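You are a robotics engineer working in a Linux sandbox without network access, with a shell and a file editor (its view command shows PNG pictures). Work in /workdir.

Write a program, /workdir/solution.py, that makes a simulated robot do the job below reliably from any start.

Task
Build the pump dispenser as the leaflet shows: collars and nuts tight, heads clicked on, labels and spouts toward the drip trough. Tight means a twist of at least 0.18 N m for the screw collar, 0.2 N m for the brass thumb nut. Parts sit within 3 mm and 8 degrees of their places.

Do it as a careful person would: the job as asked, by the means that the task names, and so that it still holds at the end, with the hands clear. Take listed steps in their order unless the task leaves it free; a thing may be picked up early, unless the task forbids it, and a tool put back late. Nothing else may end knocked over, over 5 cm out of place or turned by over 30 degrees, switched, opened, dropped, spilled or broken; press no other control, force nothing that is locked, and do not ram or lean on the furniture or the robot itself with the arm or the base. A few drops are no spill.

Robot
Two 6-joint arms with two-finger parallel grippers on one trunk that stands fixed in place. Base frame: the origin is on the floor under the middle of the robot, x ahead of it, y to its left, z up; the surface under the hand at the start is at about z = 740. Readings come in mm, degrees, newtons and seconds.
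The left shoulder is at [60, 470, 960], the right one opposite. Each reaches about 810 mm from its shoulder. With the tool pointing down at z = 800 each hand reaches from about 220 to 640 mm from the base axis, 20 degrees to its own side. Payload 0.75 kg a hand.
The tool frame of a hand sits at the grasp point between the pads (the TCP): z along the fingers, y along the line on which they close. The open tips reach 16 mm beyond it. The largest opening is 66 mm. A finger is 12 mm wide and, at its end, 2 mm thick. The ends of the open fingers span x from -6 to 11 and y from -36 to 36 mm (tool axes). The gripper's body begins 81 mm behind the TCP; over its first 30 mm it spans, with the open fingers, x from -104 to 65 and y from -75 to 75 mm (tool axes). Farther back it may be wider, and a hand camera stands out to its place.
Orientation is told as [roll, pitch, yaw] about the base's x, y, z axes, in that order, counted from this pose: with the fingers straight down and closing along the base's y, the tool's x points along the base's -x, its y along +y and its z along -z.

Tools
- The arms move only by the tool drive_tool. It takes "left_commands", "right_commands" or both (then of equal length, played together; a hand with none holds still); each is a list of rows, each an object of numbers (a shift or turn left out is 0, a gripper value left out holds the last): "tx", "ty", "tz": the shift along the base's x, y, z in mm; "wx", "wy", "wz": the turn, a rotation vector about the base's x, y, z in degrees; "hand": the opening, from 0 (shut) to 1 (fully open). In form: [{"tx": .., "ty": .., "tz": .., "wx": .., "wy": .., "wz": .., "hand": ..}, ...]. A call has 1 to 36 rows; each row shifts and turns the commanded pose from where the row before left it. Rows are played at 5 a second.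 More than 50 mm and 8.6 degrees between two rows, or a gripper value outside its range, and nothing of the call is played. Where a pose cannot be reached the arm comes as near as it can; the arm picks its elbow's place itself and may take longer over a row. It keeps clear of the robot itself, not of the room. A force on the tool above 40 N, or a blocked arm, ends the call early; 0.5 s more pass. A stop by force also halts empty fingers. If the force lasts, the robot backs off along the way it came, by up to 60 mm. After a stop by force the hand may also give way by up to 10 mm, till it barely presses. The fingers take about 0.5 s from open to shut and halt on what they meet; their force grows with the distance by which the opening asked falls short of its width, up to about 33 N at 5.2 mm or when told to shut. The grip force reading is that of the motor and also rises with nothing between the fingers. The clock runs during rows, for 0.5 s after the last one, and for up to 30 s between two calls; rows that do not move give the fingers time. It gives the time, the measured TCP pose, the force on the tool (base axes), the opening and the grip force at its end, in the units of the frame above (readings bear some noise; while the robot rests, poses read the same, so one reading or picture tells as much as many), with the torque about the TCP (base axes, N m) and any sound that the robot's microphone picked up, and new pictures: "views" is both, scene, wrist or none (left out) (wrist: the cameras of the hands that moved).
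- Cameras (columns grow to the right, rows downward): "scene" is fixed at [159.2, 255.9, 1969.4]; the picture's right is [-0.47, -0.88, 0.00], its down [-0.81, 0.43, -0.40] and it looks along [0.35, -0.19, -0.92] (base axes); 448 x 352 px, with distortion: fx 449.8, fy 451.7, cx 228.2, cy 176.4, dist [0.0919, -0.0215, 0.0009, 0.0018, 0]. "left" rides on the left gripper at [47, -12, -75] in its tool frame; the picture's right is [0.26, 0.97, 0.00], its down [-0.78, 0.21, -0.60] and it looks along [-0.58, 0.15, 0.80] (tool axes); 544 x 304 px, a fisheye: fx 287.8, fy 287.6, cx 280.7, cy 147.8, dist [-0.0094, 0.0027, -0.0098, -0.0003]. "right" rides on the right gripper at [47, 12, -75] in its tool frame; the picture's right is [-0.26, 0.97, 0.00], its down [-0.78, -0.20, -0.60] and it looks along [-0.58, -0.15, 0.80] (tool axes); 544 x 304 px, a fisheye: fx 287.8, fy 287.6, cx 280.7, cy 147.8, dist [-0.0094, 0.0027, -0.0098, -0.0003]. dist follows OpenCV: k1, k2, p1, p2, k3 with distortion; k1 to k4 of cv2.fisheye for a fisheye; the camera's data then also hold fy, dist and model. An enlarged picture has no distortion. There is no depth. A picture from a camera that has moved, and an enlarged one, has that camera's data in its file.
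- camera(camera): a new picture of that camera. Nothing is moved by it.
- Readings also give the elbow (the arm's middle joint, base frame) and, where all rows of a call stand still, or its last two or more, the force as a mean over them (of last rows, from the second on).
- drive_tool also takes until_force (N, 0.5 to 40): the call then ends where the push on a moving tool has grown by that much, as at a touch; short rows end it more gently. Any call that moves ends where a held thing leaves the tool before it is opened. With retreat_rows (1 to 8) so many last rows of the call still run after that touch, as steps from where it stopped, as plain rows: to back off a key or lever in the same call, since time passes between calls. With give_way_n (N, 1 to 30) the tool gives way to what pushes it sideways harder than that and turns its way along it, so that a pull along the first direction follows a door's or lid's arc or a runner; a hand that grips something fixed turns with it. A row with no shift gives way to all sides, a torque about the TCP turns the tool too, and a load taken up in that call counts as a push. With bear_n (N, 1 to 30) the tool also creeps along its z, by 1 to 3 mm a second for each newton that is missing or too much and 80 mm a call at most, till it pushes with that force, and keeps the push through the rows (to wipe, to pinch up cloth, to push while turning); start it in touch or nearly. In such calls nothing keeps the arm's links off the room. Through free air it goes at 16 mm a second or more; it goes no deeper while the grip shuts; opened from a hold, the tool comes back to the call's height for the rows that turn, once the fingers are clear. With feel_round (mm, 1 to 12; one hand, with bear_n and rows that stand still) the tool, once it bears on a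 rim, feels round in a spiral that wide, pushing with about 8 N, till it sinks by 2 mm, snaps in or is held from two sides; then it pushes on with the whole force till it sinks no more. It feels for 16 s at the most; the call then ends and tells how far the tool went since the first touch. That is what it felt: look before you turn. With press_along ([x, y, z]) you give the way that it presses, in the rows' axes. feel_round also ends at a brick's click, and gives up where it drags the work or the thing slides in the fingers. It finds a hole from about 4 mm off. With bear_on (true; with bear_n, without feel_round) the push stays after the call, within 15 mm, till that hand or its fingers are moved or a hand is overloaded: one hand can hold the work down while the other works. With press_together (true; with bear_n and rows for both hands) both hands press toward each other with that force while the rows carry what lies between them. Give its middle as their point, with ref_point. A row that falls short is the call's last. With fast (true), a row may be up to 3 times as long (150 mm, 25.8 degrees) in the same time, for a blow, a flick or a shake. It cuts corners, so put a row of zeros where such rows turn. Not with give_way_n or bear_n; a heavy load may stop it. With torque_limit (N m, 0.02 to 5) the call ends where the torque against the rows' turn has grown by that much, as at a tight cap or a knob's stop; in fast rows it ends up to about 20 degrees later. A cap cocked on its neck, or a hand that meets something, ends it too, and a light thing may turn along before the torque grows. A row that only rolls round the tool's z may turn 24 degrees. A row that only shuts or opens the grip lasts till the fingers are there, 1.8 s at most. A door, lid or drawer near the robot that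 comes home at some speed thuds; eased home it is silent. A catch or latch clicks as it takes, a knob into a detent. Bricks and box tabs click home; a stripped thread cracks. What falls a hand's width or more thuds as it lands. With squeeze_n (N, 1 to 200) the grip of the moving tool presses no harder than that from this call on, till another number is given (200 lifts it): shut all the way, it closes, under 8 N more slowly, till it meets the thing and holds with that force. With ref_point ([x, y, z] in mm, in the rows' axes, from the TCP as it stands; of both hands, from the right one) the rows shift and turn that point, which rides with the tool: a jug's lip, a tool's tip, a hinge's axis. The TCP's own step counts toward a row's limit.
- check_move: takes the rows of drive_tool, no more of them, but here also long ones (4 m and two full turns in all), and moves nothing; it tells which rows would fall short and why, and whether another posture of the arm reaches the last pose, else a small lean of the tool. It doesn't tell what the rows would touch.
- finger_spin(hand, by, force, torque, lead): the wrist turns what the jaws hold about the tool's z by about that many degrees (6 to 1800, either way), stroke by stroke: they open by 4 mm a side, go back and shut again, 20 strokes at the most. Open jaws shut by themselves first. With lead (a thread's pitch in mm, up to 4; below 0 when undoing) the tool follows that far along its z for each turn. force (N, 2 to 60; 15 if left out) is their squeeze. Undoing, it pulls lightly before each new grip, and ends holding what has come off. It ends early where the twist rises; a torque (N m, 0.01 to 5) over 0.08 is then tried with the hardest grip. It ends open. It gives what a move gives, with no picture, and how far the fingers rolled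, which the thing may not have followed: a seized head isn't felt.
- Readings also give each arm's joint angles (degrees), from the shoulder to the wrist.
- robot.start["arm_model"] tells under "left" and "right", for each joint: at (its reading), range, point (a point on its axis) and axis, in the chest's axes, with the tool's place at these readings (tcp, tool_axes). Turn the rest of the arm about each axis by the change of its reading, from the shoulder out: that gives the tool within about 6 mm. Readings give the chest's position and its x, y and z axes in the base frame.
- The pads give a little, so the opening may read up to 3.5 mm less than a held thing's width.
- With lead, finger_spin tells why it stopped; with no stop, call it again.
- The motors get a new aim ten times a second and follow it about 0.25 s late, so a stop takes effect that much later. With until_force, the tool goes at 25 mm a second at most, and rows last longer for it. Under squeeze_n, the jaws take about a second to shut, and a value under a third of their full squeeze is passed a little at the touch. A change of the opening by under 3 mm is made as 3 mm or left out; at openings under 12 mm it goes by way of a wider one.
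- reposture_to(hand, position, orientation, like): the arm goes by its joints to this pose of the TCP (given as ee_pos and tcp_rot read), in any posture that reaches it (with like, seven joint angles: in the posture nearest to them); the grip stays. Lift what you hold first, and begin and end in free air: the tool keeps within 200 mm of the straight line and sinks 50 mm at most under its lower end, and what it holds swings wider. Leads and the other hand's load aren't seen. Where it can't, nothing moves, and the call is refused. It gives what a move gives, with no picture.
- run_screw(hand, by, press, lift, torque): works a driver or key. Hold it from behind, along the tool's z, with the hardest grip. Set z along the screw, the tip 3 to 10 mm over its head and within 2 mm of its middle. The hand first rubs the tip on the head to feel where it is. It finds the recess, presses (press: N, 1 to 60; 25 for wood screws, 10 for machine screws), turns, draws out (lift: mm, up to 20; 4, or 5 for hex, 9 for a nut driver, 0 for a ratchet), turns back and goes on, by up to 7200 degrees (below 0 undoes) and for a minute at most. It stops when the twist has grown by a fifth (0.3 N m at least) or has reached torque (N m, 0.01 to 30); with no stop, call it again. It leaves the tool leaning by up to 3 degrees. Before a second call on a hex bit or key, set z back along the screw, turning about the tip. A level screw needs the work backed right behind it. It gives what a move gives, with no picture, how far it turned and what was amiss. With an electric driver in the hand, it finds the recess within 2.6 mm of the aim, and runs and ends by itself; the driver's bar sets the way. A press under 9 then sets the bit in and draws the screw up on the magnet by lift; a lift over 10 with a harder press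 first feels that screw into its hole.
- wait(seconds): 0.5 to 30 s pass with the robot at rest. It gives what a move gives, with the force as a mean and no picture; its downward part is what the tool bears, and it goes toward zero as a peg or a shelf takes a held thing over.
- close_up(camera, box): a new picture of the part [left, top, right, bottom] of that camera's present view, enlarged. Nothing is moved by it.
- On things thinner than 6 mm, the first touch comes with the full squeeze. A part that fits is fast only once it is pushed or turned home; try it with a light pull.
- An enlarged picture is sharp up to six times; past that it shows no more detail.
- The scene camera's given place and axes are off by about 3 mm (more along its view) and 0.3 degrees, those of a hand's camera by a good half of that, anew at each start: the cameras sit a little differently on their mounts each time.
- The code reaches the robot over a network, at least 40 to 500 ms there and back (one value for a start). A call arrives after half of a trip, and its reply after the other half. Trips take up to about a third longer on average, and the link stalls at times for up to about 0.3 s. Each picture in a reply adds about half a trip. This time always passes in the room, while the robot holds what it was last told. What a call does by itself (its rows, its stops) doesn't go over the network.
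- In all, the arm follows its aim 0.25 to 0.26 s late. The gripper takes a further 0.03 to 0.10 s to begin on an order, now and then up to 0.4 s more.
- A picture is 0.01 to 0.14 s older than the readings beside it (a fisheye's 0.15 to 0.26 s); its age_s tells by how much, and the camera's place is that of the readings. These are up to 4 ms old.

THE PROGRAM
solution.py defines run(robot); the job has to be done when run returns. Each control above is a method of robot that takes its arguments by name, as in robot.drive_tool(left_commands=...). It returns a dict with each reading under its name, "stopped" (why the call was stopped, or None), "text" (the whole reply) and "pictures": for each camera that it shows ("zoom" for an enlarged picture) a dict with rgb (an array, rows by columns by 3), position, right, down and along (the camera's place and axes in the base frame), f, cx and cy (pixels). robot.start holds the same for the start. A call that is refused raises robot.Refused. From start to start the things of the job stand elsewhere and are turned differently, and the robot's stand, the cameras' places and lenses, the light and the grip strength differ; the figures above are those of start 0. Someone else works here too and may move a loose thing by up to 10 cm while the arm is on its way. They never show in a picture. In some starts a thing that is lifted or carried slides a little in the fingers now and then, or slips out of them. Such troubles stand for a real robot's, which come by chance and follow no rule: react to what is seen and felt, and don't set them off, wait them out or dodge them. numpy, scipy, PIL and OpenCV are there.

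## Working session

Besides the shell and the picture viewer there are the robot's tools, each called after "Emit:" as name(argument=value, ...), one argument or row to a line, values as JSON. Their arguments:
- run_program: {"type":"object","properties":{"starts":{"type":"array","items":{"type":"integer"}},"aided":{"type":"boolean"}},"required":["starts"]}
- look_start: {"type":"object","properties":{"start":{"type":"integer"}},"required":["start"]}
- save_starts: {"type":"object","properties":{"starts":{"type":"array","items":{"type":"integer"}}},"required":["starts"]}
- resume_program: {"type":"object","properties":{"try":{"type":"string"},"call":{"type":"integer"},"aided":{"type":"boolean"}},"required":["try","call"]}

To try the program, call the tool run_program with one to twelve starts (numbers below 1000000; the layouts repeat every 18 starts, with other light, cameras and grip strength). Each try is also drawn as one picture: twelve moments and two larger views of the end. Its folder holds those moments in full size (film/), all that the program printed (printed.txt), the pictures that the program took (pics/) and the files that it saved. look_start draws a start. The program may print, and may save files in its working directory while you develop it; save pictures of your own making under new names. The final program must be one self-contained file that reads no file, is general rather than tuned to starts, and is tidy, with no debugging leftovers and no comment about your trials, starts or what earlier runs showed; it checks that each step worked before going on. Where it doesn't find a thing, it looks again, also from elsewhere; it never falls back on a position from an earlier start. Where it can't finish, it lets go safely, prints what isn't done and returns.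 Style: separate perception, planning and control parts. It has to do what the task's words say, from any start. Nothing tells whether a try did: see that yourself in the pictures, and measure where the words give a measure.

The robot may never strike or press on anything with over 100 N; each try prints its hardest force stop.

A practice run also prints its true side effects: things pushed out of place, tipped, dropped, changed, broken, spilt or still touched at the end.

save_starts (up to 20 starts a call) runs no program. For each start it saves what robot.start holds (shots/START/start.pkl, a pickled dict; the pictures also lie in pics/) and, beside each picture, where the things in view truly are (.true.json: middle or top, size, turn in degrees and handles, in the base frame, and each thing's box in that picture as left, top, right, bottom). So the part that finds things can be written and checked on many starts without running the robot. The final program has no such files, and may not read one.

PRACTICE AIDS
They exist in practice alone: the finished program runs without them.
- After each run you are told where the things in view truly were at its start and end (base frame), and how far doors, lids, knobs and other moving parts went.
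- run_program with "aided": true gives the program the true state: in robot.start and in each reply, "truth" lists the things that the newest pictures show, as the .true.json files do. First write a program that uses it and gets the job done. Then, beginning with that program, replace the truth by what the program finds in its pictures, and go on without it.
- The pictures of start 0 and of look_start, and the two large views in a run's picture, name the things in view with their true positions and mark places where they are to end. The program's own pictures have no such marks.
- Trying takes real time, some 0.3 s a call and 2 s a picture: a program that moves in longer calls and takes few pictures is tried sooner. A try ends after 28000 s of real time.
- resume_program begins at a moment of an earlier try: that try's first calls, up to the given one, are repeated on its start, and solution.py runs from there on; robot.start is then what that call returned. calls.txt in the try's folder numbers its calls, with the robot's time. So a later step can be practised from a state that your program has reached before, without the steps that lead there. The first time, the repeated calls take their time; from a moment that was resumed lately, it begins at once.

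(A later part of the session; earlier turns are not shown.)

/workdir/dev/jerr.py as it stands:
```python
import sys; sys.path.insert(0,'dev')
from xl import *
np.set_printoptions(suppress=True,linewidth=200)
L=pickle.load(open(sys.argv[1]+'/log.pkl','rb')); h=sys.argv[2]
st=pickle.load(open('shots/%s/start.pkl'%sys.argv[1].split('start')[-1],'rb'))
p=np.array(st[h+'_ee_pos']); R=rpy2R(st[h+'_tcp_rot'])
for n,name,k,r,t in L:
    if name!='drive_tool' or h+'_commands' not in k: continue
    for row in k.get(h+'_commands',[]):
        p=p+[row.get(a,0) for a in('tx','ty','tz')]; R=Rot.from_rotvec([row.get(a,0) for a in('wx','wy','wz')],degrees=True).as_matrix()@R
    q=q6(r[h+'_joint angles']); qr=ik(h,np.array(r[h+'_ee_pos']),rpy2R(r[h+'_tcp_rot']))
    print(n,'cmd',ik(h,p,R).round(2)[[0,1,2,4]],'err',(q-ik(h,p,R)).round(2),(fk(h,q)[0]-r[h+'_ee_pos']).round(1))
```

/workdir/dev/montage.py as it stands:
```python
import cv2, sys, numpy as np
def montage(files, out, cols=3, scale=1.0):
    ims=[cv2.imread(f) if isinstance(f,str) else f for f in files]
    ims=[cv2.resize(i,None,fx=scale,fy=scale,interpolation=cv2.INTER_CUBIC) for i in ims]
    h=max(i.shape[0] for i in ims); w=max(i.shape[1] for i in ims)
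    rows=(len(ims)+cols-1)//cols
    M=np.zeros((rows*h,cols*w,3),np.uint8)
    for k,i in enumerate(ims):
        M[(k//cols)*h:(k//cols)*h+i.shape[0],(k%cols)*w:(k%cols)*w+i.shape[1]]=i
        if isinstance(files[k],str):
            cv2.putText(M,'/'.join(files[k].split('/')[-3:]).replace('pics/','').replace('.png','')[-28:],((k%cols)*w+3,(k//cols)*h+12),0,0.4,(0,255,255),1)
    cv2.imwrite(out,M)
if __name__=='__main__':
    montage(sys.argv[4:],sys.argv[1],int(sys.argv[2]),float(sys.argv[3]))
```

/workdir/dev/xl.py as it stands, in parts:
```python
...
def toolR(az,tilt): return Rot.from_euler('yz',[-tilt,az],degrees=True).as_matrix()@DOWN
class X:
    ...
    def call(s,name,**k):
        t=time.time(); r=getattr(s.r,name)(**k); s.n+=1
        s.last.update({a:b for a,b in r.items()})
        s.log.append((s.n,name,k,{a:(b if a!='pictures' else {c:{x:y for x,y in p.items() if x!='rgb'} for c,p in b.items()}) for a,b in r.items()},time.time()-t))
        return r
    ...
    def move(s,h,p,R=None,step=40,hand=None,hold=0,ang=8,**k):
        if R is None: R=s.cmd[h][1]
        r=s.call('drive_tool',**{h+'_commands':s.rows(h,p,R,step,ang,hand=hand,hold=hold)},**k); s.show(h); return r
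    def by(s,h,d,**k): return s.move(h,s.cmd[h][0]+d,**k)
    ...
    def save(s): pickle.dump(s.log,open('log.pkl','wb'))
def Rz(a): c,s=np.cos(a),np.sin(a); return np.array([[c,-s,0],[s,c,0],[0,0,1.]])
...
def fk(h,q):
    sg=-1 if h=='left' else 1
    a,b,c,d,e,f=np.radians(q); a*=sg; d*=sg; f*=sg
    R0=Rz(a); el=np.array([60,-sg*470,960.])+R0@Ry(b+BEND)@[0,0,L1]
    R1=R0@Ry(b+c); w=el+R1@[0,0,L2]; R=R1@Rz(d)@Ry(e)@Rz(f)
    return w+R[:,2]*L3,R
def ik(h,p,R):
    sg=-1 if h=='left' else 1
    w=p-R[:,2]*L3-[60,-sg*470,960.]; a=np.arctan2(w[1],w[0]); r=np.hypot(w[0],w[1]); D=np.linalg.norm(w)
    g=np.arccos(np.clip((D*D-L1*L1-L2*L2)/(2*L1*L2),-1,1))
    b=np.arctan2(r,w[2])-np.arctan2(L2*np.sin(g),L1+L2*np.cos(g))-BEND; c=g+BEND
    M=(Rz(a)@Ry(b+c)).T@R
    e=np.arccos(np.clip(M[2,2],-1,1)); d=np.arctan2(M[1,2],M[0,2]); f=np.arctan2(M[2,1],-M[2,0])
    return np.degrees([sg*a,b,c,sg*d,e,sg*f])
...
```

View /workdir/view/a.png

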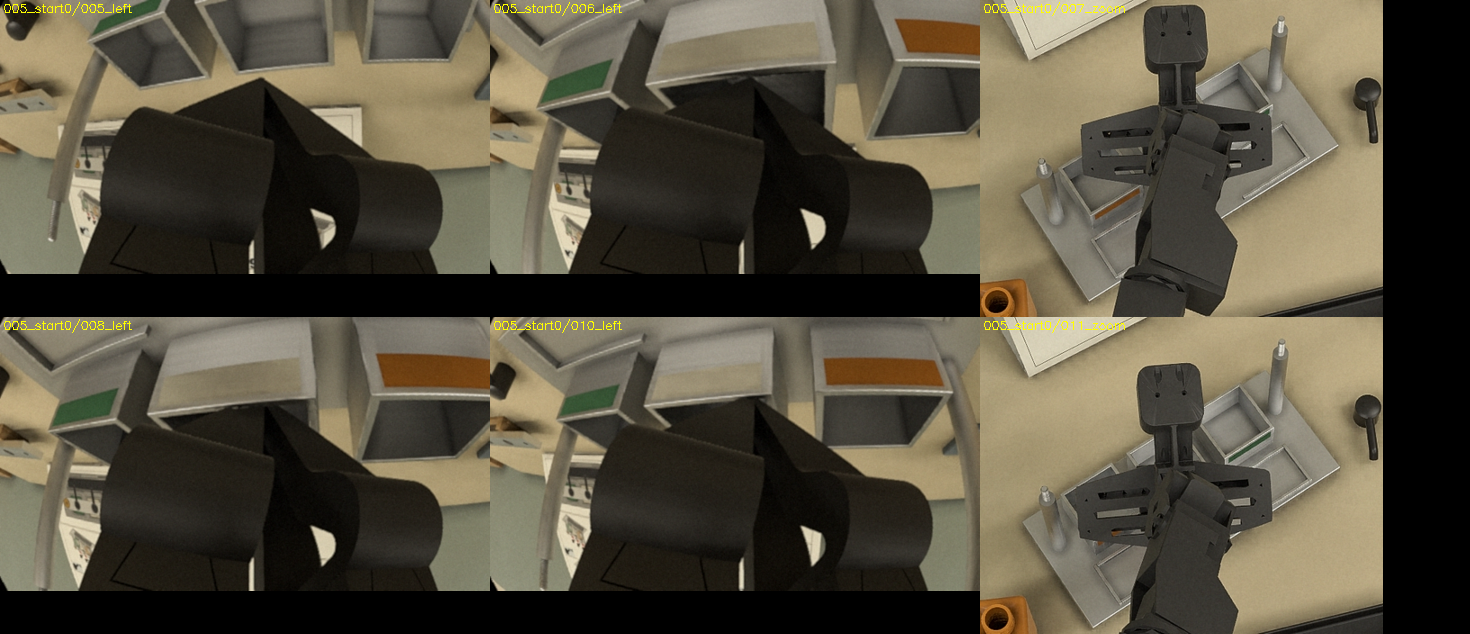

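```bash
cd /workdir
cat dev/xl.py - > solution.py <<'E'
def jrows(x,h,qs):
    rows=[]
    for q in qs:
        p,R=fk(h,q); rows+=x.rows(h,p,R,step=49,ang=8.5)
    return rows
def jline(x,h,q1,n):
    q0=ik(h,*x.cmd[h]); return [q0+(np.array(q1)-q0)*(i+1)/n for i in range(n)]
def run(robot):
    x=X(robot); rng=np.random.default_rng(1)
    T={t['name']:t for t in robot.start['truth']}
    try:
        x.call('drive_tool',left_commands=jrows(x,'left',jline(x,'left',[-75,-10,105,0,85,0],30)),right_commands=jrows(x,'right',jline(x,'right',[-75,-10,105,0,85,0],30)),views='scene')
        c=x.last['pictures']['scene']
        for t in x.last['truth']:
            d=np.array(t['centre'])-c['position']; z=d@c['along']; u=c['cx']+c['f']*(d@c['right'])/z; v=c['cy']+c['f']*(d@c['down'])/z
            r=max(30,max(t['size'])*0.58*c['f']/z)
            x.call('close_up',camera='scene',box=[int(max(0,u-r)),int(max(0,v-r)),int(min(447,u+r)),int(min(351,v+r))])
        q=ik('left',np.array([440,140,1000.]),toolR(-20,0))
        x.call('drive_tool',left_commands=jrows(x,'left',jline(x,'left',q,30)),views='wrist')
        q0=ik('left',np.array([440,140,950.]),toolR(-20,0))
        x.call('drive_tool',left_commands=jrows(x,'left',jline(x,'left',q0,4)),views='wrist')
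        def go(qs): x.call('drive_tool',left_commands=jrows(x,'left',qs))
        s=np.array([1,1,-1,1,1,1.])
        for a in [2,2,2.2,2.4,2.6,2.3,2,1.7,1.4,1.1,.8,.5,.2,0,0,1,1.5,2,1,0,-2,0,0,2,0]: go([q0+a*s])
        for a0 in (2,-2):
            go([q0+a0*s]); go([q0+a*s*np.array([.5,1,.8,.7,.6,.7]) for a in (1.4,-1.25,1.1,-.95,.8,-.65,.5,-.35,0)])
            go([q0+a0*s]); go([q0+a*s*np.array([.5,1,.8,.7,.6,.7]) for a in (1,-1,1,-1,1,-1,1,-1,0)])
            go([q0+a0*s]); go([q0+a*s for a in np.linspace(a0,0,9)[1:]]); x.call('wait',seconds=3)
        q=q0.copy()
        for i in range(50):
            q1=q0+(q-q0)*.7+rng.normal(size=6)*rng.choice([.4,.8,1.2]); n=rng.choice([1,1,2,3]); go([q+(q1-q)*(k+1)/n for k in range(n)]); q=q1
        st=T['dispenser stand']; a=st['yaw']+90; P=np.array(st['centre'])+Rz(np.radians(a))@[28,0,0]
        x.move('left',[P[0]-15,P[1]+5,900],toolR(-20,30),hand=0)
        x.move('left',[P[0],P[1],815],toolR(-20,30),views='wrist')
        x.by('left',[0,0,-35],step=5)
        x.by('left',[-70,70,0],step=5,views='both')
        x.by('left',[25,-25,0],step=5)
        x.by('left',[0,0,140],step=20,views='both')
    finally:
        x.save()
E
```

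```text
(no output)
```

Emit:
run_program(
  starts=[2,9],
  aided=true,
)

```text
start 2: the program ran to its end; ended at 122 s after 114 calls; force stops 0; side effects: none; picture: runs/006_start2/film.png
truly, at the start (base frame, mm): dispenser stand middle [519.0, 119.0, 812.0], turned -85.0 degrees; drip trough middle [387.0, 90.0, 749.0], turned -62.0 degrees; shampoo flask middle [548.0, 372.0, 793.0], turned -76.0 degrees; dip tube middle [646.0, 431.0, 821.0], turned -89.0 degrees; conditioner flask middle [333.0, 358.0, 793.0], turned -67.0 degrees; dip tube middle [647.0, 371.0, 821.0], turned -89.0 degrees; body wash flask middle [386.0, 490.0, 793.0], turned -52.0 degrees; dip tube middle [648.0, 311.0, 821.0], turned -89.0 degrees; locking bar middle [637.0, -196.0, 762.0], turned -76.0 degrees; screw collar middle [400.0, -96.0, 748.0], turned -71.0 degrees; pump head middle [482.0, -94.0, 751.0], turned -93.0 degrees; screw collar middle [413.0, -165.0, 748.0], turned -80.0 degrees; pump head middle [481.0, -164.0, 751.0], turned -87.0 degrees; screw collar middle [487.0, -212.0, 748.0], turned -85.0 degrees; pump head middle [551.0, -210.0, 751.0], turned -80.0 degrees; brass thumb nut middle [419.0, -253.0, 747.0], turned -47.0 degrees
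truly, at the end (base frame, mm): dispenser stand middle [483.0, 142.0, 812.0], turned -82.0 degrees; drip trough middle [386.0, 90.0, 749.0], turned -63.0 degrees; shampoo flask middle [548.0, 372.0, 793.0], turned -76.0 degrees; dip tube middle [646.0, 431.0, 821.0], turned -89.0 degrees; conditioner flask middle [333.0, 358.0, 793.0], turned -67.0 degrees; dip tube middle [647.0, 371.0, 821.0], turned -89.0 degrees; body wash flask middle [386.0, 490.0, 793.0], turned -52.0 degrees; dip tube middle [648.0, 311.0, 821.0], turned -89.0 degrees; locking bar middle [637.0, -196.0, 762.0], turned -76.0 degrees; screw collar middle [400.0, -96.0, 748.0], turned -71.0 degrees; pump head middle [482.0, -94.0, 751.0], turned -93.0 degrees; screw collar middle [413.0, -165.0, 748.0], turned -80.0 degrees; pump head middle [481.0, -164.0, 751.0], turned -87.0 degrees; screw collar middle [487.0, -212.0, 748.0], turned -85.0 degrees; pump head middle [551.0, -210.0, 751.0], turned -80.0 degrees; brass thumb nut middle [419.0, -253.0, 747.0], turned -47.0 degrees
109 t 110.0 left cmd [531.9 126.4 900. ] err [-2.5 -0.4  1. ] [-0.3  0.1 -0.8] F [0.4, -0.4, 3.3] [0.07, 0.12, -0.01] w 0.0 25.7 
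110 t 111.1 left cmd [546.9 121.4 815. ] err [-6.7  1.9 -3.8] [ 0.3  0.7 -0.8] F [-6.3, 5.3, 1.4] [0.1, 0.07, 0.01] w 0.0 24.8 
111 t 113.1 left cmd [546.9 121.4 780. ] err [-4.5  0.7 -0.4] [-0.1  0.2 -0.7] F [-1.5, 1.6, 3.8] [0.1, 0.13, 0.0] w 0.0 25.2 
112 t 117.7 left cmd [476.9 191.4 780. ] err [  9.7 -11.8  16.5] [-2.5 -2.4 -1.2] F [15.3, -12.8, 1.5] [0.13, -0.03, 0.11] w 0.0 24.8 
113 t 119.9 left cmd [501.9 166.4 780. ] err [-2.6  2.3  5. ] [-0.6 -0.3 -0.3] F [-5.3, 5.0, 7.2] [-0.09, -0.02, 0.01] w 0.0 24.8 
114 t 121.9 left cmd [501.9 166.4 920. ] err [ -4.2   3.1 -16.1] [ 0.8  1.5 -0.3] F [0.6, -0.5, -4.5] [-0.01, -0.06, -0.01] w 0.0 25.1

start 9: the program ran to its end; ended at 151 s after 114 calls; force stops 0; side effects: none; picture: runs/006_start9/film.png
truly, at the start (base frame, mm): dispenser stand middle [582.0, 130.0, 812.0], turned -67.0 degrees; drip trough middle [382.0, 137.0, 749.0], turned -73.0 degrees; shampoo flask middle [349.0, 281.0, 793.0], turned -77.0 degrees; dip tube middle [657.0, 476.0, 821.0], turned -118.0 degrees; conditioner flask middle [443.0, 349.0, 793.0], turned -111.0 degrees; dip tube middle [629.0, 423.0, 821.0], turned -118.0 degrees; body wash flask middle [332.0, 439.0, 793.0], turned -79.0 degrees; dip tube middle [600.0, 370.0, 821.0], turned -118.0 degrees; locking bar middle [630.0, -169.0, 762.0], turned -97.0 degrees; screw collar middle [362.0, -54.0, 748.0], turned -98.0 degrees; pump head middle [437.0, -49.0, 751.0], turned -62.0 degrees; screw collar middle [447.0, -113.0, 748.0], turned -117.0 degrees; pump head middle [540.0, -144.0, 751.0], turned -68.0 degrees; screw collar middle [423.0, -179.0, 748.0], turned -59.0 degrees; pump head middle [488.0, -241.0, 751.0], turned -124.0 degrees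; brass thumb nut middle [578.0, -329.0, 747.0], turned -74.0 degrees
truly, at the end (base frame, mm): dispenser stand middle [541.0, 161.0, 812.0], turned -71.0 degrees; drip trough middle [382.0, 137.0, 749.0], turned -73.0 degrees; dip tube middle [657.0, 476.0, 821.0], turned -118.0 degrees; conditioner flask middle [443.0, 349.0, 793.0], turned -111.0 degrees; dip tube middle [629.0, 423.0, 821.0], turned -118.0 degrees; body wash flask middle [332.0, 439.0, 793.0], turned -79.0 degrees; dip tube middle [600.0, 370.0, 821.0], turned -118.0 degrees; locking bar middle [630.0, -169.0, 762.0], turned -97.0 degrees; screw collar middle [362.0, -54.0, 748.0], turned -98.0 degrees; pump head middle [437.0, -49.0, 751.0], turned -62.0 degrees; screw collar middle [447.0, -113.0, 748.0], turned -117.0 degrees; pump head middle [540.0, -144.0, 751.0], turned -68.0 degrees; screw collar middle [423.0, -179.0, 748.0], turned -59.0 degrees; pump head middle [488.0, -241.0, 751.0], turned -124.0 degrees; brass thumb nut middle [578.0, -329.0, 747.0], turned -74.0 degrees; brass thumb nut middle [509.0, -324.0, 747.0], turned -62.0 degrees
109 t 137.0 left cmd [592.8 145.9 900. ] err [-9.2  1.8 -8.2] [ 0.2  1.4 -0.3] F [-8.9, 6.1, 0.3] [0.02, 0.08, 0.02] w 0.0 19.4 
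110 t 138.4 left cmd [607.8 140.9 815. ] err [-10.7  -0.7  -9.6] [ 0.4  0.9 -0.9] F [-9.2, 6.7, 2.0] [0.01, 0.12, -0.04] w 0.0 19.7 
111 t 140.7 left cmd [607.8 140.9 780. ] err [-4.6 -0.4  0.2] [-0.2 -0.1 -0.7] F [0.7, -0.4, 4.8] [0.05, 0.16, 0.0] w 0.0 19.8 
112 t 145.4 left cmd [537.8 210.9 780. ] err [  1.9 -24.6  16.1] [-2.2 -2.9 -2.7] F [13.9, -13.9, 3.3] [0.09, 0.01, 0.02] w 0.0 20.0 
113 t 148.1 left cmd [562.8 185.9 780. ] err [-7.2 -7.8  4.2] [-0.7 -0.5 -1.1] F [-7.0, 1.6, 6.3] [-0.02, -0.02, 0.04] w 0.0 19.2 
114 t 150.3 left cmd [562.8 185.9 920. ] err [ -5.6   2.  -20.8] [ 0.8  1.8 -0.4] F [0.7, -0.8, -3.9] [-0.04, -0.1, 0.02] w 0.0 19.7
```

```bash
cd /workdir; ls runs; python3 dev/jerr.py runs/006_start2 left | cut -d'[' -f1,3 | sed -n 3,42p | sed 's/cmd//' > /tmp/a;  python3 dev/jerr.py $(ls -d runs/*start9) left | cut -d'[' -f3 | sed -n 3,42p > /tmp/b; paste /tmp/a /tmp/b; python3 -c "
import pickle,glob
for f in sorted(glob.glob('runs/00[67]*/log.pkl')): print(f,sum(l[-1] for l in pickle.load(open(f,'rb'))))"
```

```text
002_start0
003_start0
004_start0
005_start0
006_start2
006_start9
19  [-0.07 -0.59  0.3   0.3  -0.31 -0.27] 	-0.27 -0.59  0.9   0.5  -0.51 -0.57] 
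20  [-0.07 -0.49  1.1   0.   -0.41 -0.67] 	-0.07 -0.79  2.1   0.   -1.11 -0.67] 
21  [-0.07 -0.39  0.9   0.   -0.31 -0.57] 	-0.07 -0.69  1.9   0.   -1.01 -0.67] 
22  [-0.27 -0.59  1.1   0.1  -0.51 -0.37] 	-0.27 -0.59  1.7   0.2  -0.81 -0.37] 
23  [-0.37 -0.69  1.3  -0.1  -0.71 -0.37] 	-0.37 -0.79  1.9   0.   -1.01 -0.37] 
24  [-0.47 -0.69  1.4   0.2  -0.61 -0.47] 	-0.37 -0.59  1.7   0.1  -0.81 -0.37] 
25  [-0.17 -0.39  1.1   0.4  -0.31 -0.37] 	-0.07 -0.09  1.    0.4  -0.31  0.03] 
26  [ 0.13 -0.09  0.8   0.3  -0.41 -0.07] 	 0.23  0.21  0.8   0.6  -0.61  0.23] 
27  [ 0.13  0.31  0.5   0.6  -0.21 -0.17] 	 0.33  0.51  0.6   0.3  -0.61  0.33] 
28  [ 0.13  0.61  0.5   0.5  -0.41 -0.17] 	 0.13  0.81  0.6   0.5  -0.51  0.03] 
29  [ 0.13  0.91  0.4   0.6  -0.31 -0.17] 	 0.03  1.01  0.8   0.6  -0.81 -0.17] 
30  [ 0.23  1.11  0.3   0.4  -0.41  0.03] 	 0.13  1.11  0.6   0.7  -0.71 -0.17] 
31  [ 0.23  1.01  0.4   0.3  -0.31  0.03] 	 0.23  1.01  0.6   0.5  -0.51 -0.07] 
32  [ 0.13  0.91  0.7   0.5  -0.51 -0.17] 	 0.13  1.01  0.7   0.7  -0.61 -0.07] 
33  [ 0.03  1.01  0.5   0.6  -0.31 -0.27] 	 0.23  1.11  0.5   0.4  -0.51  0.03] 
34  [ 0.03  1.01  0.5   0.6  -0.31 -0.27] 	 0.23  1.11  0.5   0.3  -0.51  0.03] 
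35  [-0.27  0.01  1.4  -0.   -0.61 -0.67] 	-0.47  0.11  0.8   0.2  -0.31 -0.67] 
36  [-0.47 -0.49  1.3   0.3  -0.61 -0.77] 	-0.27 -0.19  1.    0.1  -0.21 -0.47] 
37  [-0.47 -0.69  1.4   0.3  -0.61 -0.67] 	-0.27 -0.49  1.2   0.1  -0.41 -0.47] 
38  [ 0.23  0.41  0.3   0.4  -0.21  0.03] 	 0.33  0.51  0.3   0.5  -0.21  0.03] 
39  [ 0.03  1.11  0.4   0.3  -0.41  0.03] 	 0.03  1.11  0.2   0.8  -0.01 -0.07] 
40  [-0.07  1.01  0.6   0.6  -0.41 -0.37] 	 0.03  1.01  0.2   0.7   0.09 -0.17] 
41  [-0.17 -0.79  1.7   0.   -1.01 -0.57] 	-0.37 -0.49  1.7   0.3  -0.71 -0.67] 
42  [-0.07 -0.79  1.7   0.1  -1.01 -0.47] 	-0.37 -0.49  1.6   0.3  -0.71 -0.67] 
43  [-0.27 -0.59  1.5   0.1  -0.81 -0.47] 	-0.37 -0.59  1.8   0.3  -1.11 -0.97] 
44  [-0.07  1.11  0.4   0.6  -0.31 -0.27] 	 0.23  1.21  0.6   0.6  -0.61  0.03] 
45  [-0.17 -0.39  1.3   0.2  -0.71 -0.57] 	-0.07 -0.59  1.8  -0.   -0.81 -0.67] 
46  [-0.17  0.51  0.8   0.3  -0.41 -0.37] 	-0.17  0.81  0.8   0.5  -0.61 -0.47] 
47  [-0.27 -0.49  1.2   0.2  -0.61 -0.87] 	-0.07 -0.29  1.4   0.2  -0.71 -0.57] 
48  [-0.07  0.51  0.9   0.2  -0.51 -0.37] 	-0.27  0.51  1.    0.1  -0.61 -0.67] 
49  [-0.17 -0.99  1.9   0.1  -1.11 -0.67] 	-0.07 -0.19  1.    0.2  -0.51 -0.27] 
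50  [ 0.13  1.01  0.3   0.4  -0.11 -0.17] 	 0.13  1.51 -0.3   0.6   0.09 -0.27] 
52  [-0.07  1.11  0.2   0.7  -0.11 -0.17] 	 0.03  1.41 -0.2   0.7   0.09 -0.07] 
53  [ 0.03  0.01  0.6   0.2  -0.11 -0.37] 	-0.17  0.11  0.8   0.5  -0.31 -0.47] 
54  [ 0.03  1.21  0.    0.3  -0.01  0.03] 	-0.17  1.11  0.5   0.4  -0.31  0.03] 
55  [-0.17  0.01  0.8   0.1  -0.61 -0.37] 	-0.37  0.01  1.    0.3  -0.41 -0.37] 
56  [-0.07  1.11  0.    0.7   0.09 -0.07] 	 0.23  0.91  0.5   0.6  -0.31  0.13] 
57  [-0.27 -0.39  0.9   0.   -0.21 -0.27] 	-0.37 -0.19  0.8   0.5  -0.31 -0.37] 
59  [-0.41 -0.42  0.77  0.42 -0.37 -0.45] 	-0.31 -0.22  0.67  0.62 -0.27 -0.25] 
60  [-0.43 -0.41  0.57  0.34 -0.3  -0.21] 	-0.43 -0.31  0.97  0.44 -0.9   0.19] 
runs/006_start2/log.pkl 106.69825839996338
runs/006_start9/log.pkl 121.37183618545532
```

```bash
cd /workdir; cp -r runs/006_start2/pics keep/r006_2; cp -r runs/006_start9/pics keep/r006_9; cp -r runs/005_start0/pics keep/r005
python3 dev/montage.py view/a.png 4 1 keep/r006_2/{002,004,005,007,010,011,012,017}_zoom.png; ls keep/r006_2 | grep png | tr '\n' ' '
```

```text
000_left.png 000_right.png 000_scene.png 001_scene.png 002_zoom.png 003_zoom.png 004_zoom.png 005_zoom.png 006_zoom.png 007_zoom.png 008_zoom.png 009_zoom.png 010_zoom.png 011_zoom.png 012_zoom.png 013_zoom.png 014_zoom.png 015_zoom.png 016_zoom.png 017_zoom.png 018_left.png 020_left.png 127_left.png 130_left.png 130_scene.png 132_left.png 132_scene.png 
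```

View /workdir/view/a.png

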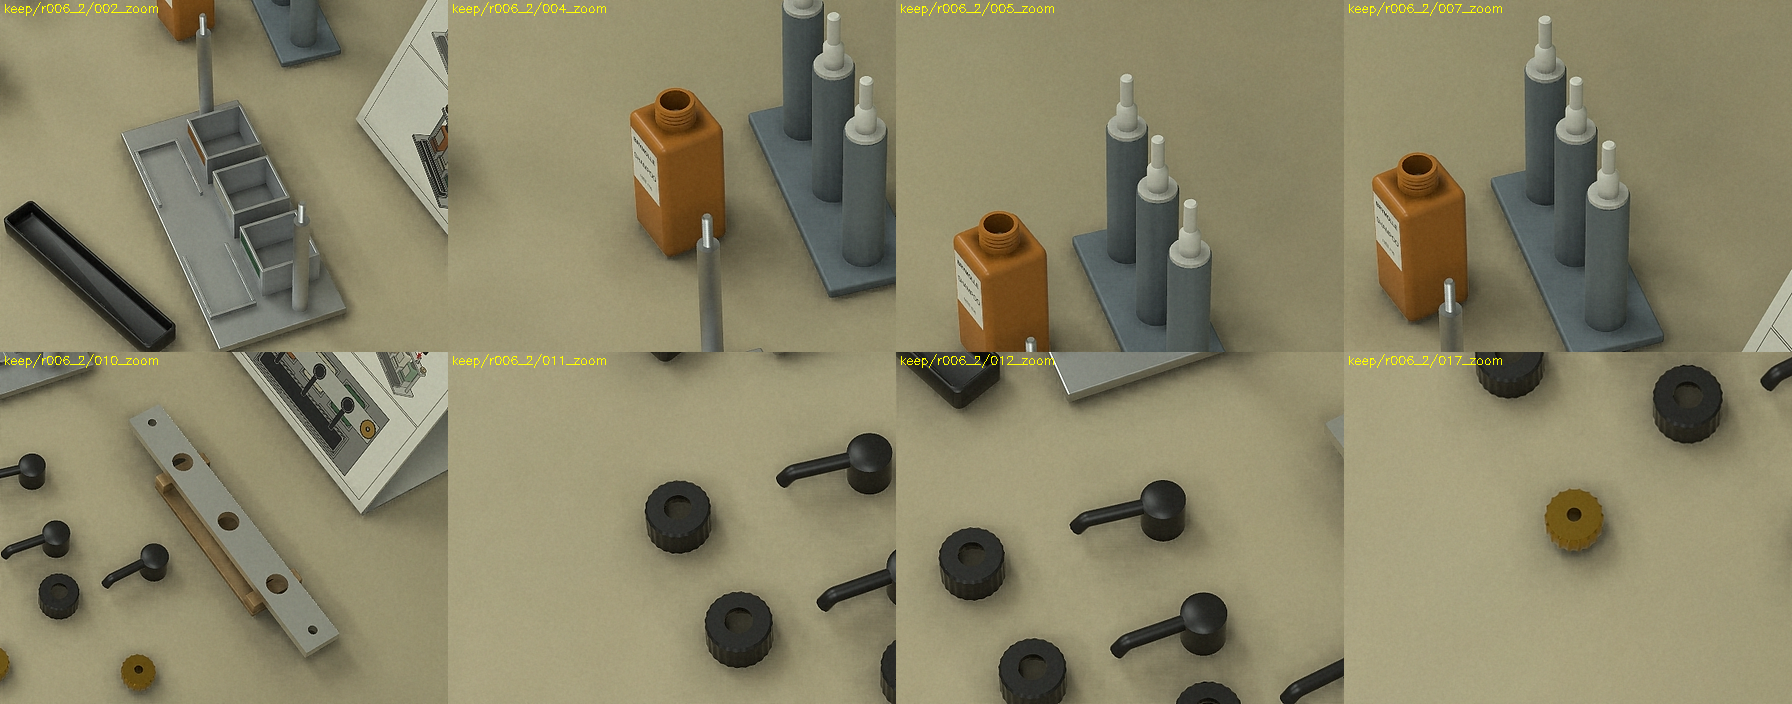

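```bash
cd /workdir; mkdir -p src; cat > src/a_geometry.py <<'E'
"""Builds the pump dispenser with two soft arms.

The left arm pulls the stand into its own reach and assembles the parts in the leaflet's order;
the right arm passes it the parts that lie too far off. Every grasp and every fit is aimed by
matching edge models of the parts to the hand camera's picture.

Units are millimetres, degrees and newtons; a pose is a 4 x 4 matrix.
"""
import itertools
from dataclasses import dataclass, field

import cv2
import numpy as np
from scipy.spatial.transform import Rotation

# ======================================================================================
# Geometry
# ======================================================================================

TABLE_Z = 740.0
UP = np.array([0.0, 0.0, 1.0])


def unit(v):
    v = np.asarray(v, float)
    return v / np.maximum(np.linalg.norm(v, axis=-1, keepdims=True), 1e-9)


def wrap(angle, period=360.0):
    return (angle + period / 2) % period - period / 2


def turn(vector):
    """The rotation matrix of a rotation vector."""
    return Rotation.from_rotvec(vector, degrees=True).as_matrix()


def turn_vector(rotation):
    return Rotation.from_matrix(rotation).as_rotvec(degrees=True)


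def pose_of(position=(0, 0, 0), rotation=None):
    pose = np.eye(4)
    pose[:3, 3] = position
    if rotation is not None:
        pose[:3, :3] = rotation
    return pose


def upright(x, y, z=TABLE_Z, yaw=0.0):
    return pose_of((x, y, z), turn((0, 0, yaw)))


def inverse(pose):
    return pose_of(-pose[:3, :3].T @ pose[:3, 3], pose[:3, :3].T)


def apply(pose, points):
    return np.asarray(points, float) @ pose[:3, :3].T + pose[:3, 3]


def shifted(pose, shift):
    return pose_of(pose[:3, 3] + shift, pose[:3, :3])


def yaw_of(pose):
    return np.degrees(np.arctan2(pose[1, 0], pose[0, 0]))


def tilt_of(pose):
    return np.degrees(np.arccos(np.clip(pose[2, 2], -1, 1)))


def heading(vector):
    return np.degrees(np.arctan2(vector[1], vector[0]))


def twist_about(pivot, twist):
    """The motion that shifts a pivot by twist[:3] and turns about it by twist[3:]."""
    rotation = turn(twist[3:])
    return pose_of(pivot + twist[:3] - rotation @ pivot, rotation)


def twist_between(start, end, pivot=None):
    """The twist about a pivot (the start's origin, unless given) that leads from start to end."""
    pivot = start[:3, 3] if pivot is None else pivot
    motion = end @ inverse(start)
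    return np.r_[apply(motion, pivot) - pivot, turn_vector(motion[:3, :3])]


def blend(start, end, share):
    return twist_about(start[:3, 3], share * twist_between(start, end)) @ start


class Shape:
    """The edges that a thing shows in a picture, and the boxes and rods that it fills."""

    SPACING = 2.5

    def __init__(self, dark=False):
        self.dark = dark
        self.points = np.zeros((0, 3))
        self.tangents = np.zeros((0, 3))
        self.radii = np.zeros(0)
        self.boxes = []
        self.rods = []

    def _add(self, points, tangents, radius):
        self.points = np.vstack([self.points, points])
        self.tangents = np.vstack([self.tangents, np.broadcast_to(tangents, points.shape)])
        self.radii = np.r_[self.radii, np.full(len(points), radius)]

    def line(self, start, end, radius=0.0):
        """A straight edge; with a radius, the two outlines of a rod about that line."""
        start, end = np.array(start, float), np.array(end, float)
        count = max(3, round(np.linalg.norm(end - start) / self.SPACING))
        points = start + (np.arange(count)[:, None] + 0.5) / count * (end - start)
        for side in (radius, -radius) if radius else (0.0,):
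            self._add(points, unit(end - start), side)

    def loop(self, corners, radius=0.0):
        for start, end in zip(corners, corners[1:] + corners[:1]):
            self.line(start, end, radius)

    def frame(self, x, y, z, half_x, half_y, radius=0.0):
        signs = ((1, 1), (1, -1), (-1, -1), (-1, 1))
        self.loop([(x + i * half_x, y + j * half_y, z) for i, j in signs], radius)

    def ring(self, x, y, z, radius):
        angles = np.linspace(0, 2 * np.pi, max(12, round(radius * 4)), endpoint=False)
        cos, sin, zero = np.cos(angles), np.sin(angles), 0 * angles
        self._add(np.c_[x + radius * cos, y + radius * sin, z + zero], np.c_[-sin, cos, zero], 0.0)

    def fill(self, x, y, low, high, half_x, half_y):
        self.boxes.append([(x - half_x, y - half_y, low), (x + half_x, y + half_y, high)])

    def box(self, x, y, low, high, half_x, half_y, solid=True):
        for z in (low, high):
            self.frame(x, y, z, half_x, half_y)
        for i, j in itertools.product((-half_x, half_x), (-half_y, half_y)):
            self.line((x + i, y + j, low), (x + i, y + j, high))
        if solid:
            self.fill(x, y, low, high, half_x, half_y)

    def rod(self, start, end, radius):
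        self.line(start, end, radius)
        self.rods.append((np.array(start, float), np.array(end, float), radius))

    def cylinder(self, x, y, low, high, radius):
        self.rod((x, y, low), (x, y, high), radius)
        self.ring(x, y, low, radius)
        self.ring(x, y, high, radius)

    def rounded_box(self, low, high, half_x, half_y, radius):
        a, b = half_x - radius, half_y - radius
        corners = [(a, b), (a, -b), (-a, -b), (-a, b)]
        for corner, following in zip(corners, corners[1:] + corners[:1]):
            self.rod((*corner, low + radius), (*corner, high - radius), radius)
            for z in (low + radius, high - radius):
                self.rod((*corner, z), (*following, z), radius)
        self.fill(0, 0, low, high, a, b)
        self.fill(0, 0, low + radius, high - radius, half_x, b)
        self.fill(0, 0, low + radius, high - radius, a, half_y)

    def edges(self, eye):
        """Edge points as seen from the eye, and the direction across each edge."""
        sight = eye - self.points
        sight -= self.tangents * np.sum(sight * self.tangents, axis=1, keepdims=True)
        across = unit(np.cross(self.tangents, sight))
        radii = self.radii[:, None]
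        lean = np.minimum(np.abs(radii) / (np.linalg.norm(sight, axis=1, keepdims=True) + 1e-6), 1)
        points = self.points + radii * np.sqrt(1 - lean ** 2) * across
        return points + np.abs(radii) * lean * unit(sight), across

    def depth(self, eye, rays, shrink=0.15):
        """How far each ray from the eye runs until it meets the shape (inf if it misses)."""
        nearest = np.full(len(rays), np.inf)
        slopes = 1 / np.where(np.abs(rays) < 1e-9, 1e-9, rays).T
        for low, high in self.boxes:
            a = (np.add(low, shrink) - eye)[:, None] * slopes
            b = (np.subtract(high, shrink) - eye)[:, None] * slopes
            enter, leave = np.minimum(a, b).max(0), np.maximum(a, b).min(0)
            nearest = np.where((enter < leave) & (leave > 0), np.minimum(nearest, enter), nearest)
        for start, end, radius in self.rods:
            length = np.linalg.norm(end - start)
            axis, offset = (end - start) / length, eye - start
            rise, height = rays @ axis + 1e-9, offset @ axis
            a, b = 1 - rise ** 2 + 1e-8, rays @ offset - rise * height
            gap = b * b - a * (offset @ offset - height ** 2 - (radius - shrink) ** 2)
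            root = np.sqrt(np.maximum(gap, 0))
            foot, top = -height / rise, (length - height) / rise
            enter = np.maximum((-b - root) / a, np.minimum(foot, top))
            leave = np.minimum((-b + root) / a, np.maximum(foot, top))
            nearest = np.where((enter < leave) & (leave > 0), np.minimum(nearest, enter), nearest)
        return nearest


E
cat > src/c_view.py <<'E'
# ======================================================================================
# Perception: pictures and edge matching
# ======================================================================================

class View:
    """A picture with its lens. Points and rays are in the camera's own frame."""

    def __init__(self, picture):
        self.rgb = np.ascontiguousarray(picture["rgb"], np.uint8)
        axes = np.column_stack([picture[name] for name in ("right", "down", "along")])
        self.pose = pose_of(picture["position"], Rotation.from_matrix(axes).as_matrix())
        self.focal = np.array([picture["f"], picture.get("fy", picture["f"])])
        self.centre = np.array([picture["cx"], picture["cy"]])
        self.fisheye = picture.get("model") == "fisheye"
        self.distortion = np.array(picture.get("dist", np.zeros(5)), float)
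        self.size = np.array(self.rgb.shape[1::-1])
        self.hidden = np.zeros(self.rgb.shape[:2], bool)
        lab = cv2.cvtColor(self.rgb.astype(np.float32) / 255, cv2.COLOR_RGB2Lab)
        self.lab = cv2.GaussianBlur(lab, (0, 0), 0.7)

    def project(self, points):
        x, y, z = np.asarray(points, float).T
        k = self.distortion
        if self.fisheye:
            off_axis = np.hypot(x, y) + 1e-9
            angle = np.arctan2(off_axis, z)
            r2 = np.minimum(angle, 1.3) ** 2
            scale = angle * (1 + r2 * (k[0] + r2 * (k[1] + r2 * (k[2] + r2 * k[3])))) / off_axis
            u, v = x * scale, y * scale
        else:
            x, y = x / np.maximum(z, 1), y / np.maximum(z, 1)
            r2 = np.minimum(x * x + y * y, 1.5)
            scale = 1 + r2 * (k[0] + r2 * (k[1] + r2 * k[4]))
            u = x * scale + 2 * k[2] * x * y + k[3] * (r2 + 2 * x * x)
            v = y * scale + k[2] * (r2 + 2 * y * y) + 2 * k[3] * x * y
        return np.stack([u, v], axis=-1) * self.focal + self.centre

    def rays(self, pixels):
        flat = ((np.asarray(pixels, float) - self.centre) / self.focal).reshape(-1, 1, 2)
        undistort = cv2.fisheye.undistortPoints if self.fisheye else cv2.undistortPoints
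        flat = undistort(flat, np.eye(3), self.distortion).reshape(-1, 2)
        return unit(np.c_[flat, np.ones(len(flat))])

    def shows(self, pixels, border=4):
        """Which pixels lie in the picture and are not covered by the fingers."""
        inside = np.all((pixels >= border) & (pixels < self.size - 1 - border), axis=-1)
        whole = np.where(inside[..., None], np.round(pixels), 0).astype(int)
        return inside & ~self.hidden[whole[..., 1], whole[..., 0]]

    def sample(self, pixels):
        """Lab colours at a two-dimensional array of pixels."""
        return cv2.remap(self.lab, pixels.astype(np.float32), None, cv2.INTER_LINEAR,
                         borderMode=cv2.BORDER_REPLICATE)


@dataclass
class Outline:
    """The edge points of some bodies that a view shows."""
    points: np.ndarray      # in the bodies' common frame
    pixels: np.ndarray
    normals: np.ndarray     # across the edge, in the picture
    polarity: np.ndarray    # +1 or -1 where it gets brighter or darker along the normal, else 0
    owner: np.ndarray       # which body
    index: np.ndarray       # which of that body's points

    def __len__(self):
        return len(self.points)

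    def only(self, chosen):
        return Outline(*(values[chosen] for values in vars(self).values()))


def outline(view, camera, bodies, screens=()):
    """Projects the edges of (shape, pose) bodies, leaving out what bodies or screens cover."""
    eye, to_camera, columns = camera[:3, 3], inverse(camera), []
    for number, (shape, pose) in enumerate(bodies):
        local_eye = apply(inverse(pose), eye)
        points, across = shape.edges(local_eye)
        polarity = np.zeros(len(points))
        if shape.dark:
            for side in (-1, 1):
                rays = unit(points + side * 0.8 * across - local_eye)
                polarity -= side * np.isfinite(shape.depth(local_eye, rays))
        pixels, ahead, beside = (view.project(apply(to_camera @ pose, points + step))
                                 for step in (0, 0.3 * shape.tangents, 0.3 * across))
        normals = unit((ahead - pixels)[:, ::-1] * (1, -1))
        normals *= np.sign(np.sum(normals * (beside - pixels), axis=1, keepdims=True))
        index = np.flatnonzero(view.shows(pixels) & ((polarity != 0) | (not shape.dark)))
        columns.append((apply(pose, points[index]), pixels[index], normals[index], polarity[index],
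                        np.full(len(index), number), index))
    seen = Outline(*(np.concatenate(column) for column in zip(*columns)))
    distance = np.linalg.norm(seen.points - eye, axis=1)
    rays, free = unit(seen.points - eye), np.ones(len(seen), bool)
    for shape, pose in [*bodies, *screens]:
        low, high = shape.points.min(0), shape.points.max(0)
        middle = apply(pose, (low + high) / 2) - eye
        near = free & (middle @ middle - (rays @ middle) ** 2 < (np.linalg.norm(high - low) / 2 + 8) ** 2)
        if near.any():
            depth = shape.depth(apply(inverse(pose), eye), rays[near] @ pose[:3, :3])
            free[near] = depth > distance[near] - 0.3
    return seen.only(free)


def find_edges(view, seen, reach):
    """For each outline point: the offset to the best edge along its normal, and its clarity."""
    steps = np.arange(-np.ceil(reach) - 2, np.ceil(reach) + 3)
    line = seen.pixels[:, None] + steps[None, :, None] * seen.normals[:, None]
    along = seen.normals[:, None, ::-1] * (1, -1)
    profile = sum(view.sample(line + side * along) for side in (-1.5, 0, 1.5)) / 3
    slope = (profile[:, 2:] - profile[:, :-2]) / 2
    polarity = seen.polarity[:, None]
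    strength = np.where(polarity == 0, np.linalg.norm(slope, axis=2), polarity * slope[..., 0] / 1.5)
    before, peak, after = strength[:, :-2], strength[:, 1:-1], strength[:, 2:]
    offsets = steps[2:-2] + 0.5 * (before - after) / np.minimum(before - 2 * peak + after, -1e-6)
    clarity = np.where((peak >= before) & (peak > after), np.clip((peak - 0.5) / (np.abs(peak) + 0.7), 0, 1), 0)
    best = np.argmax(clarity * np.exp(-(steps[2:-2] / reach) ** 2), axis=1)
    rows = np.arange(len(seen))
    return np.clip(offsets[rows, best], -reach - 1, reach + 1), clarity[rows, best]


@dataclass
class Match:
    """How bodies have to move to lie on a picture's edges."""
    motion: np.ndarray
    pivot: np.ndarray
    information: np.ndarray     # inverse covariance of the twist about the pivot
    seen: Outline
    agreement: np.ndarray       # 0 to 1 for each point

    @property
    def quality(self):
        return self.agreement.sum() / (len(self.seen) + 3)


def edge_slopes(view, camera, seen, pivot):
    """By how many pixels each edge point moves along its normal for each unit of twist."""
    to_camera = inverse(camera)
    slopes = np.column_stack([
        np.sum((view.project(apply(to_camera, seen.points + 0.1 * axis)) - seen.pixels) * seen.normals, 1) * 10
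        for axis in np.eye(3)])
    return np.c_[slopes, np.radians(np.cross(seen.points - pivot, slopes))]


def refine(view, camera, bodies, pivot, covariance, screens=(), twist=None, reaches=(6, 4, 3, 2, 2)):
    """Moves the bodies onto the nearest edges; the covariance tells how far they may be off."""
    prior = np.linalg.inv(covariance)
    twist = np.zeros(6) if twist is None else np.array(twist, float)
    for reach in reaches:
        motion = twist_about(pivot, twist)
        seen = outline(view, camera, [(shape, motion @ pose) for shape, pose in bodies], screens)
        if len(seen) < 6:
            return Match(motion, pivot, np.zeros((6, 6)), seen, np.zeros(len(seen)))
        offsets, clarity = find_edges(view, seen, reach)
        slopes = edge_slopes(view, camera, seen, pivot + twist[:3])
        step = np.zeros(6)
        for scale in (0.8, 0.5, 0.35):
            weights = clarity / (1 + ((offsets - slopes @ step) / (scale * reach)) ** 2) ** 2
            information = slopes.T @ (weights[:, None] * slopes)
            step = np.linalg.solve(information + prior, slopes.T @ (weights * offsets) - prior @ twist)
        twist += step
    agreement = np.minimum(2 * clarity, 1) * np.exp(-((offsets - slopes @ step) / 1.2) ** 2)
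    return Match(twist_about(pivot, twist), pivot, information, seen, agreement)


E
cat > dev/geo.py <<'E'
import sys,json,glob,pickle
exec(open('/workdir/src/a_geometry.py').read()); exec(open('/workdir/src/c_view.py').read())
sys.path.insert(0,'/workdir/dev'); from montage import montage
np.set_printoptions(suppress=True,linewidth=200,precision=2)
def load(f):
    d=json.load(open(f.replace('.png','.json'))); d['rgb']=cv2.imread(f)[...,::-1]; return View(d)
def draw(v,seen,s=2,agree=None,crop=False):
    im=cv2.resize(v.rgb[...,::-1],None,fx=s,fy=s,interpolation=cv2.INTER_CUBIC)
    for i,p in enumerate(seen.pixels):
        a=1 if agree is None else agree[i]
        cv2.circle(im,tuple(np.round(((p+.5)*s-.5)*16).astype(int)),12,(0,int(255*a),int(255*(1-a))),-1,cv2.LINE_AA,4)
    if crop and len(seen):
        a=np.maximum((seen.pixels.min(0)-12)*s,0).astype(int); b=((seen.pixels.max(0)+12)*s).astype(int); im=im[a[1]:b[1],a[0]:b[0]]
    return im
G=dict(stand=dict(pt=8,px=25,py=64,po=26.5,pi=23.3,ph=40,sx=25,sy=110,sr=6,sh=126,tr=3,th=144,rx=-30,rw=20,rl=98.5,rh=11,rg=36,ty=22,t0=26,t1=38,hx=57),
 flask=dict(h=92,r=4,nr=12,ni=9.5,ly=17,l0=45,l1=83,w=22),
 rack=dict(hx=26,hy=85,t=6,r=13,h=112,fr=12,fh=115,br=6.5,bh=129,sr=4,sh=148),
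 bar=dict(hx=16,t=8,y1=64,r1=9.5,y2=110,r2=3.8),
 trough=dict(hx=16.5,h=18,r=3),collar=dict(r=16,h=17),nut=dict(r=13,h=15,hr=3),
 head=dict(r=11.3,h=21.5,sz=16,sr=4,sl=40,ez=12,el=47))
def build(k,g):
    s=Shape(dark=k in('trough','collar','head')); g=type('o',(),g)
    if k=='stand':
        s.box(0,0,0,g.pt,g.hx,128)
        for y in(-g.py,0,g.py):
            s.box(g.px,y,g.pt,g.ph,g.po,g.po,solid=False); s.frame(g.px,y,g.ph,g.pi,g.pi)
            m=(g.po+g.pi)/2; w=(g.po-g.pi)/2
            for i in(-m,m): s.fill(g.px+i,y,g.pt,g.ph,w,g.po); s.fill(g.px,y+i,g.pt,g.ph,g.po,w)
            x=g.px-g.po-.2; s.loop([(x,y-g.ty,g.t0),(x,y+g.ty,g.t0),(x,y+g.ty,g.t1),(x,y-g.ty,g.t1)])
        for i in(-1,1):
            s.cylinder(g.sx,i*g.sy,g.pt,g.sh,g.sr); s.cylinder(g.sx,i*g.sy,g.sh,g.th,g.tr)
            c=[(g.rx-g.rw,i*g.rg,g.rh),(g.rx-g.rw,i*g.rl,g.rh),(g.rx+g.rw,i*g.rl,g.rh),(g.rx+g.rw,i*g.rg,g.rh)]
            for a,b in zip(c,c[1:]): s.line(a,b)
    if k=='flask':
        s.rounded_box(0,g.h,g.w,g.w,g.r); s.cylinder(0,0,g.h,106,g.nr); s.ring(0,0,106,g.ni)
        x=-g.w-.1; s.loop([(x,-g.ly,g.l0),(x,g.ly,g.l0),(x,g.ly,g.l1),(x,-g.ly,g.l1)])
    if k=='rack':
        s.box(0,0,0,g.t,g.hx,g.hy)
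        for y in(-60,0,60):
            s.cylinder(0,y,g.t,g.h,g.r); s.cylinder(0,y,g.h,g.fh,g.fr); s.cylinder(0,y,g.fh,g.bh,g.br); s.cylinder(0,y,g.bh,g.sh,g.sr)
    if k=='bar':
        s.box(0,0,0,g.t,g.hx,125)
        for y in(-g.y1,0,g.y1): s.ring(0,y,g.t,g.r1)
        for y in(-g.y2,g.y2): s.ring(0,y,g.t,g.r2)
    if k=='trough': s.rounded_box(0,g.h,g.hx,95,g.r)
    if k=='collar': s.cylinder(0,0,0,g.h,g.r)
    if k=='nut': s.cylinder(0,0,0,g.h,g.r); s.ring(0,0,g.h,g.hr)
    if k=='head':
        s.cylinder(0,0,0,g.h,g.r); s.rod((-g.r+1,0,g.sz),(-g.sl,0,g.sz),g.sr); s.rod((-g.sl,0,g.sz),(-g.el,0,g.ez),g.sr)
    return s
def truth(s):
    th={}
    for c in ('scene','left','right'):
        for t in json.load(open(f'/workdir/shots/{s%18}/pics/000_{c}.true.json'))['things']: th[(t['name'],tuple(t['centre']))]=t
    out=[]; tubes=[]
    for t in th.values():
        k=t['name'].split()[-1]; P=upright(*t['centre'][:2],t['foot_top_z'][0],t['yaw']+90)
        if k=='tube': tubes.append(P); continue
        if k=='head': P=P@pose_of((18.5,0,0))
        out.append((k,P))
    P=np.mean(tubes,0); P[2,3]=740; out.append(('rack',P)); return out
E
cat > dev/t1.py <<'E'
exec(open('/workdir/dev/geo.py').read())
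ims=[]
for s,f in ((0,'keep/r003/006_zoom.png'),(2,'keep/r006_2/002_zoom.png')):
    v=load(f); P=[p for k,p in truth(s) if k=='stand'][0]; sh=build('stand',G['stand'])
    m=refine(v,v.pose,[(sh,P)],P[:3,3],np.diag([10,10,.1,.1,.1,2.])**2,reaches=(20,15,10,6,4,3,2,2))
    print(twist_between(P,m.motion@P),m.quality); ims.append(draw(v,m.seen,2,m.agreement))
montage(ims,'view/a.png',2)
E
python3 dev/t1.py
```

```text
[-6.63  4.54  0.01 -0.03 -0.06 -1.18] 0.44601284662669993
[ 1.58 12.17  0.    0.   -0.03  0.06] 0.5428952928388938
```

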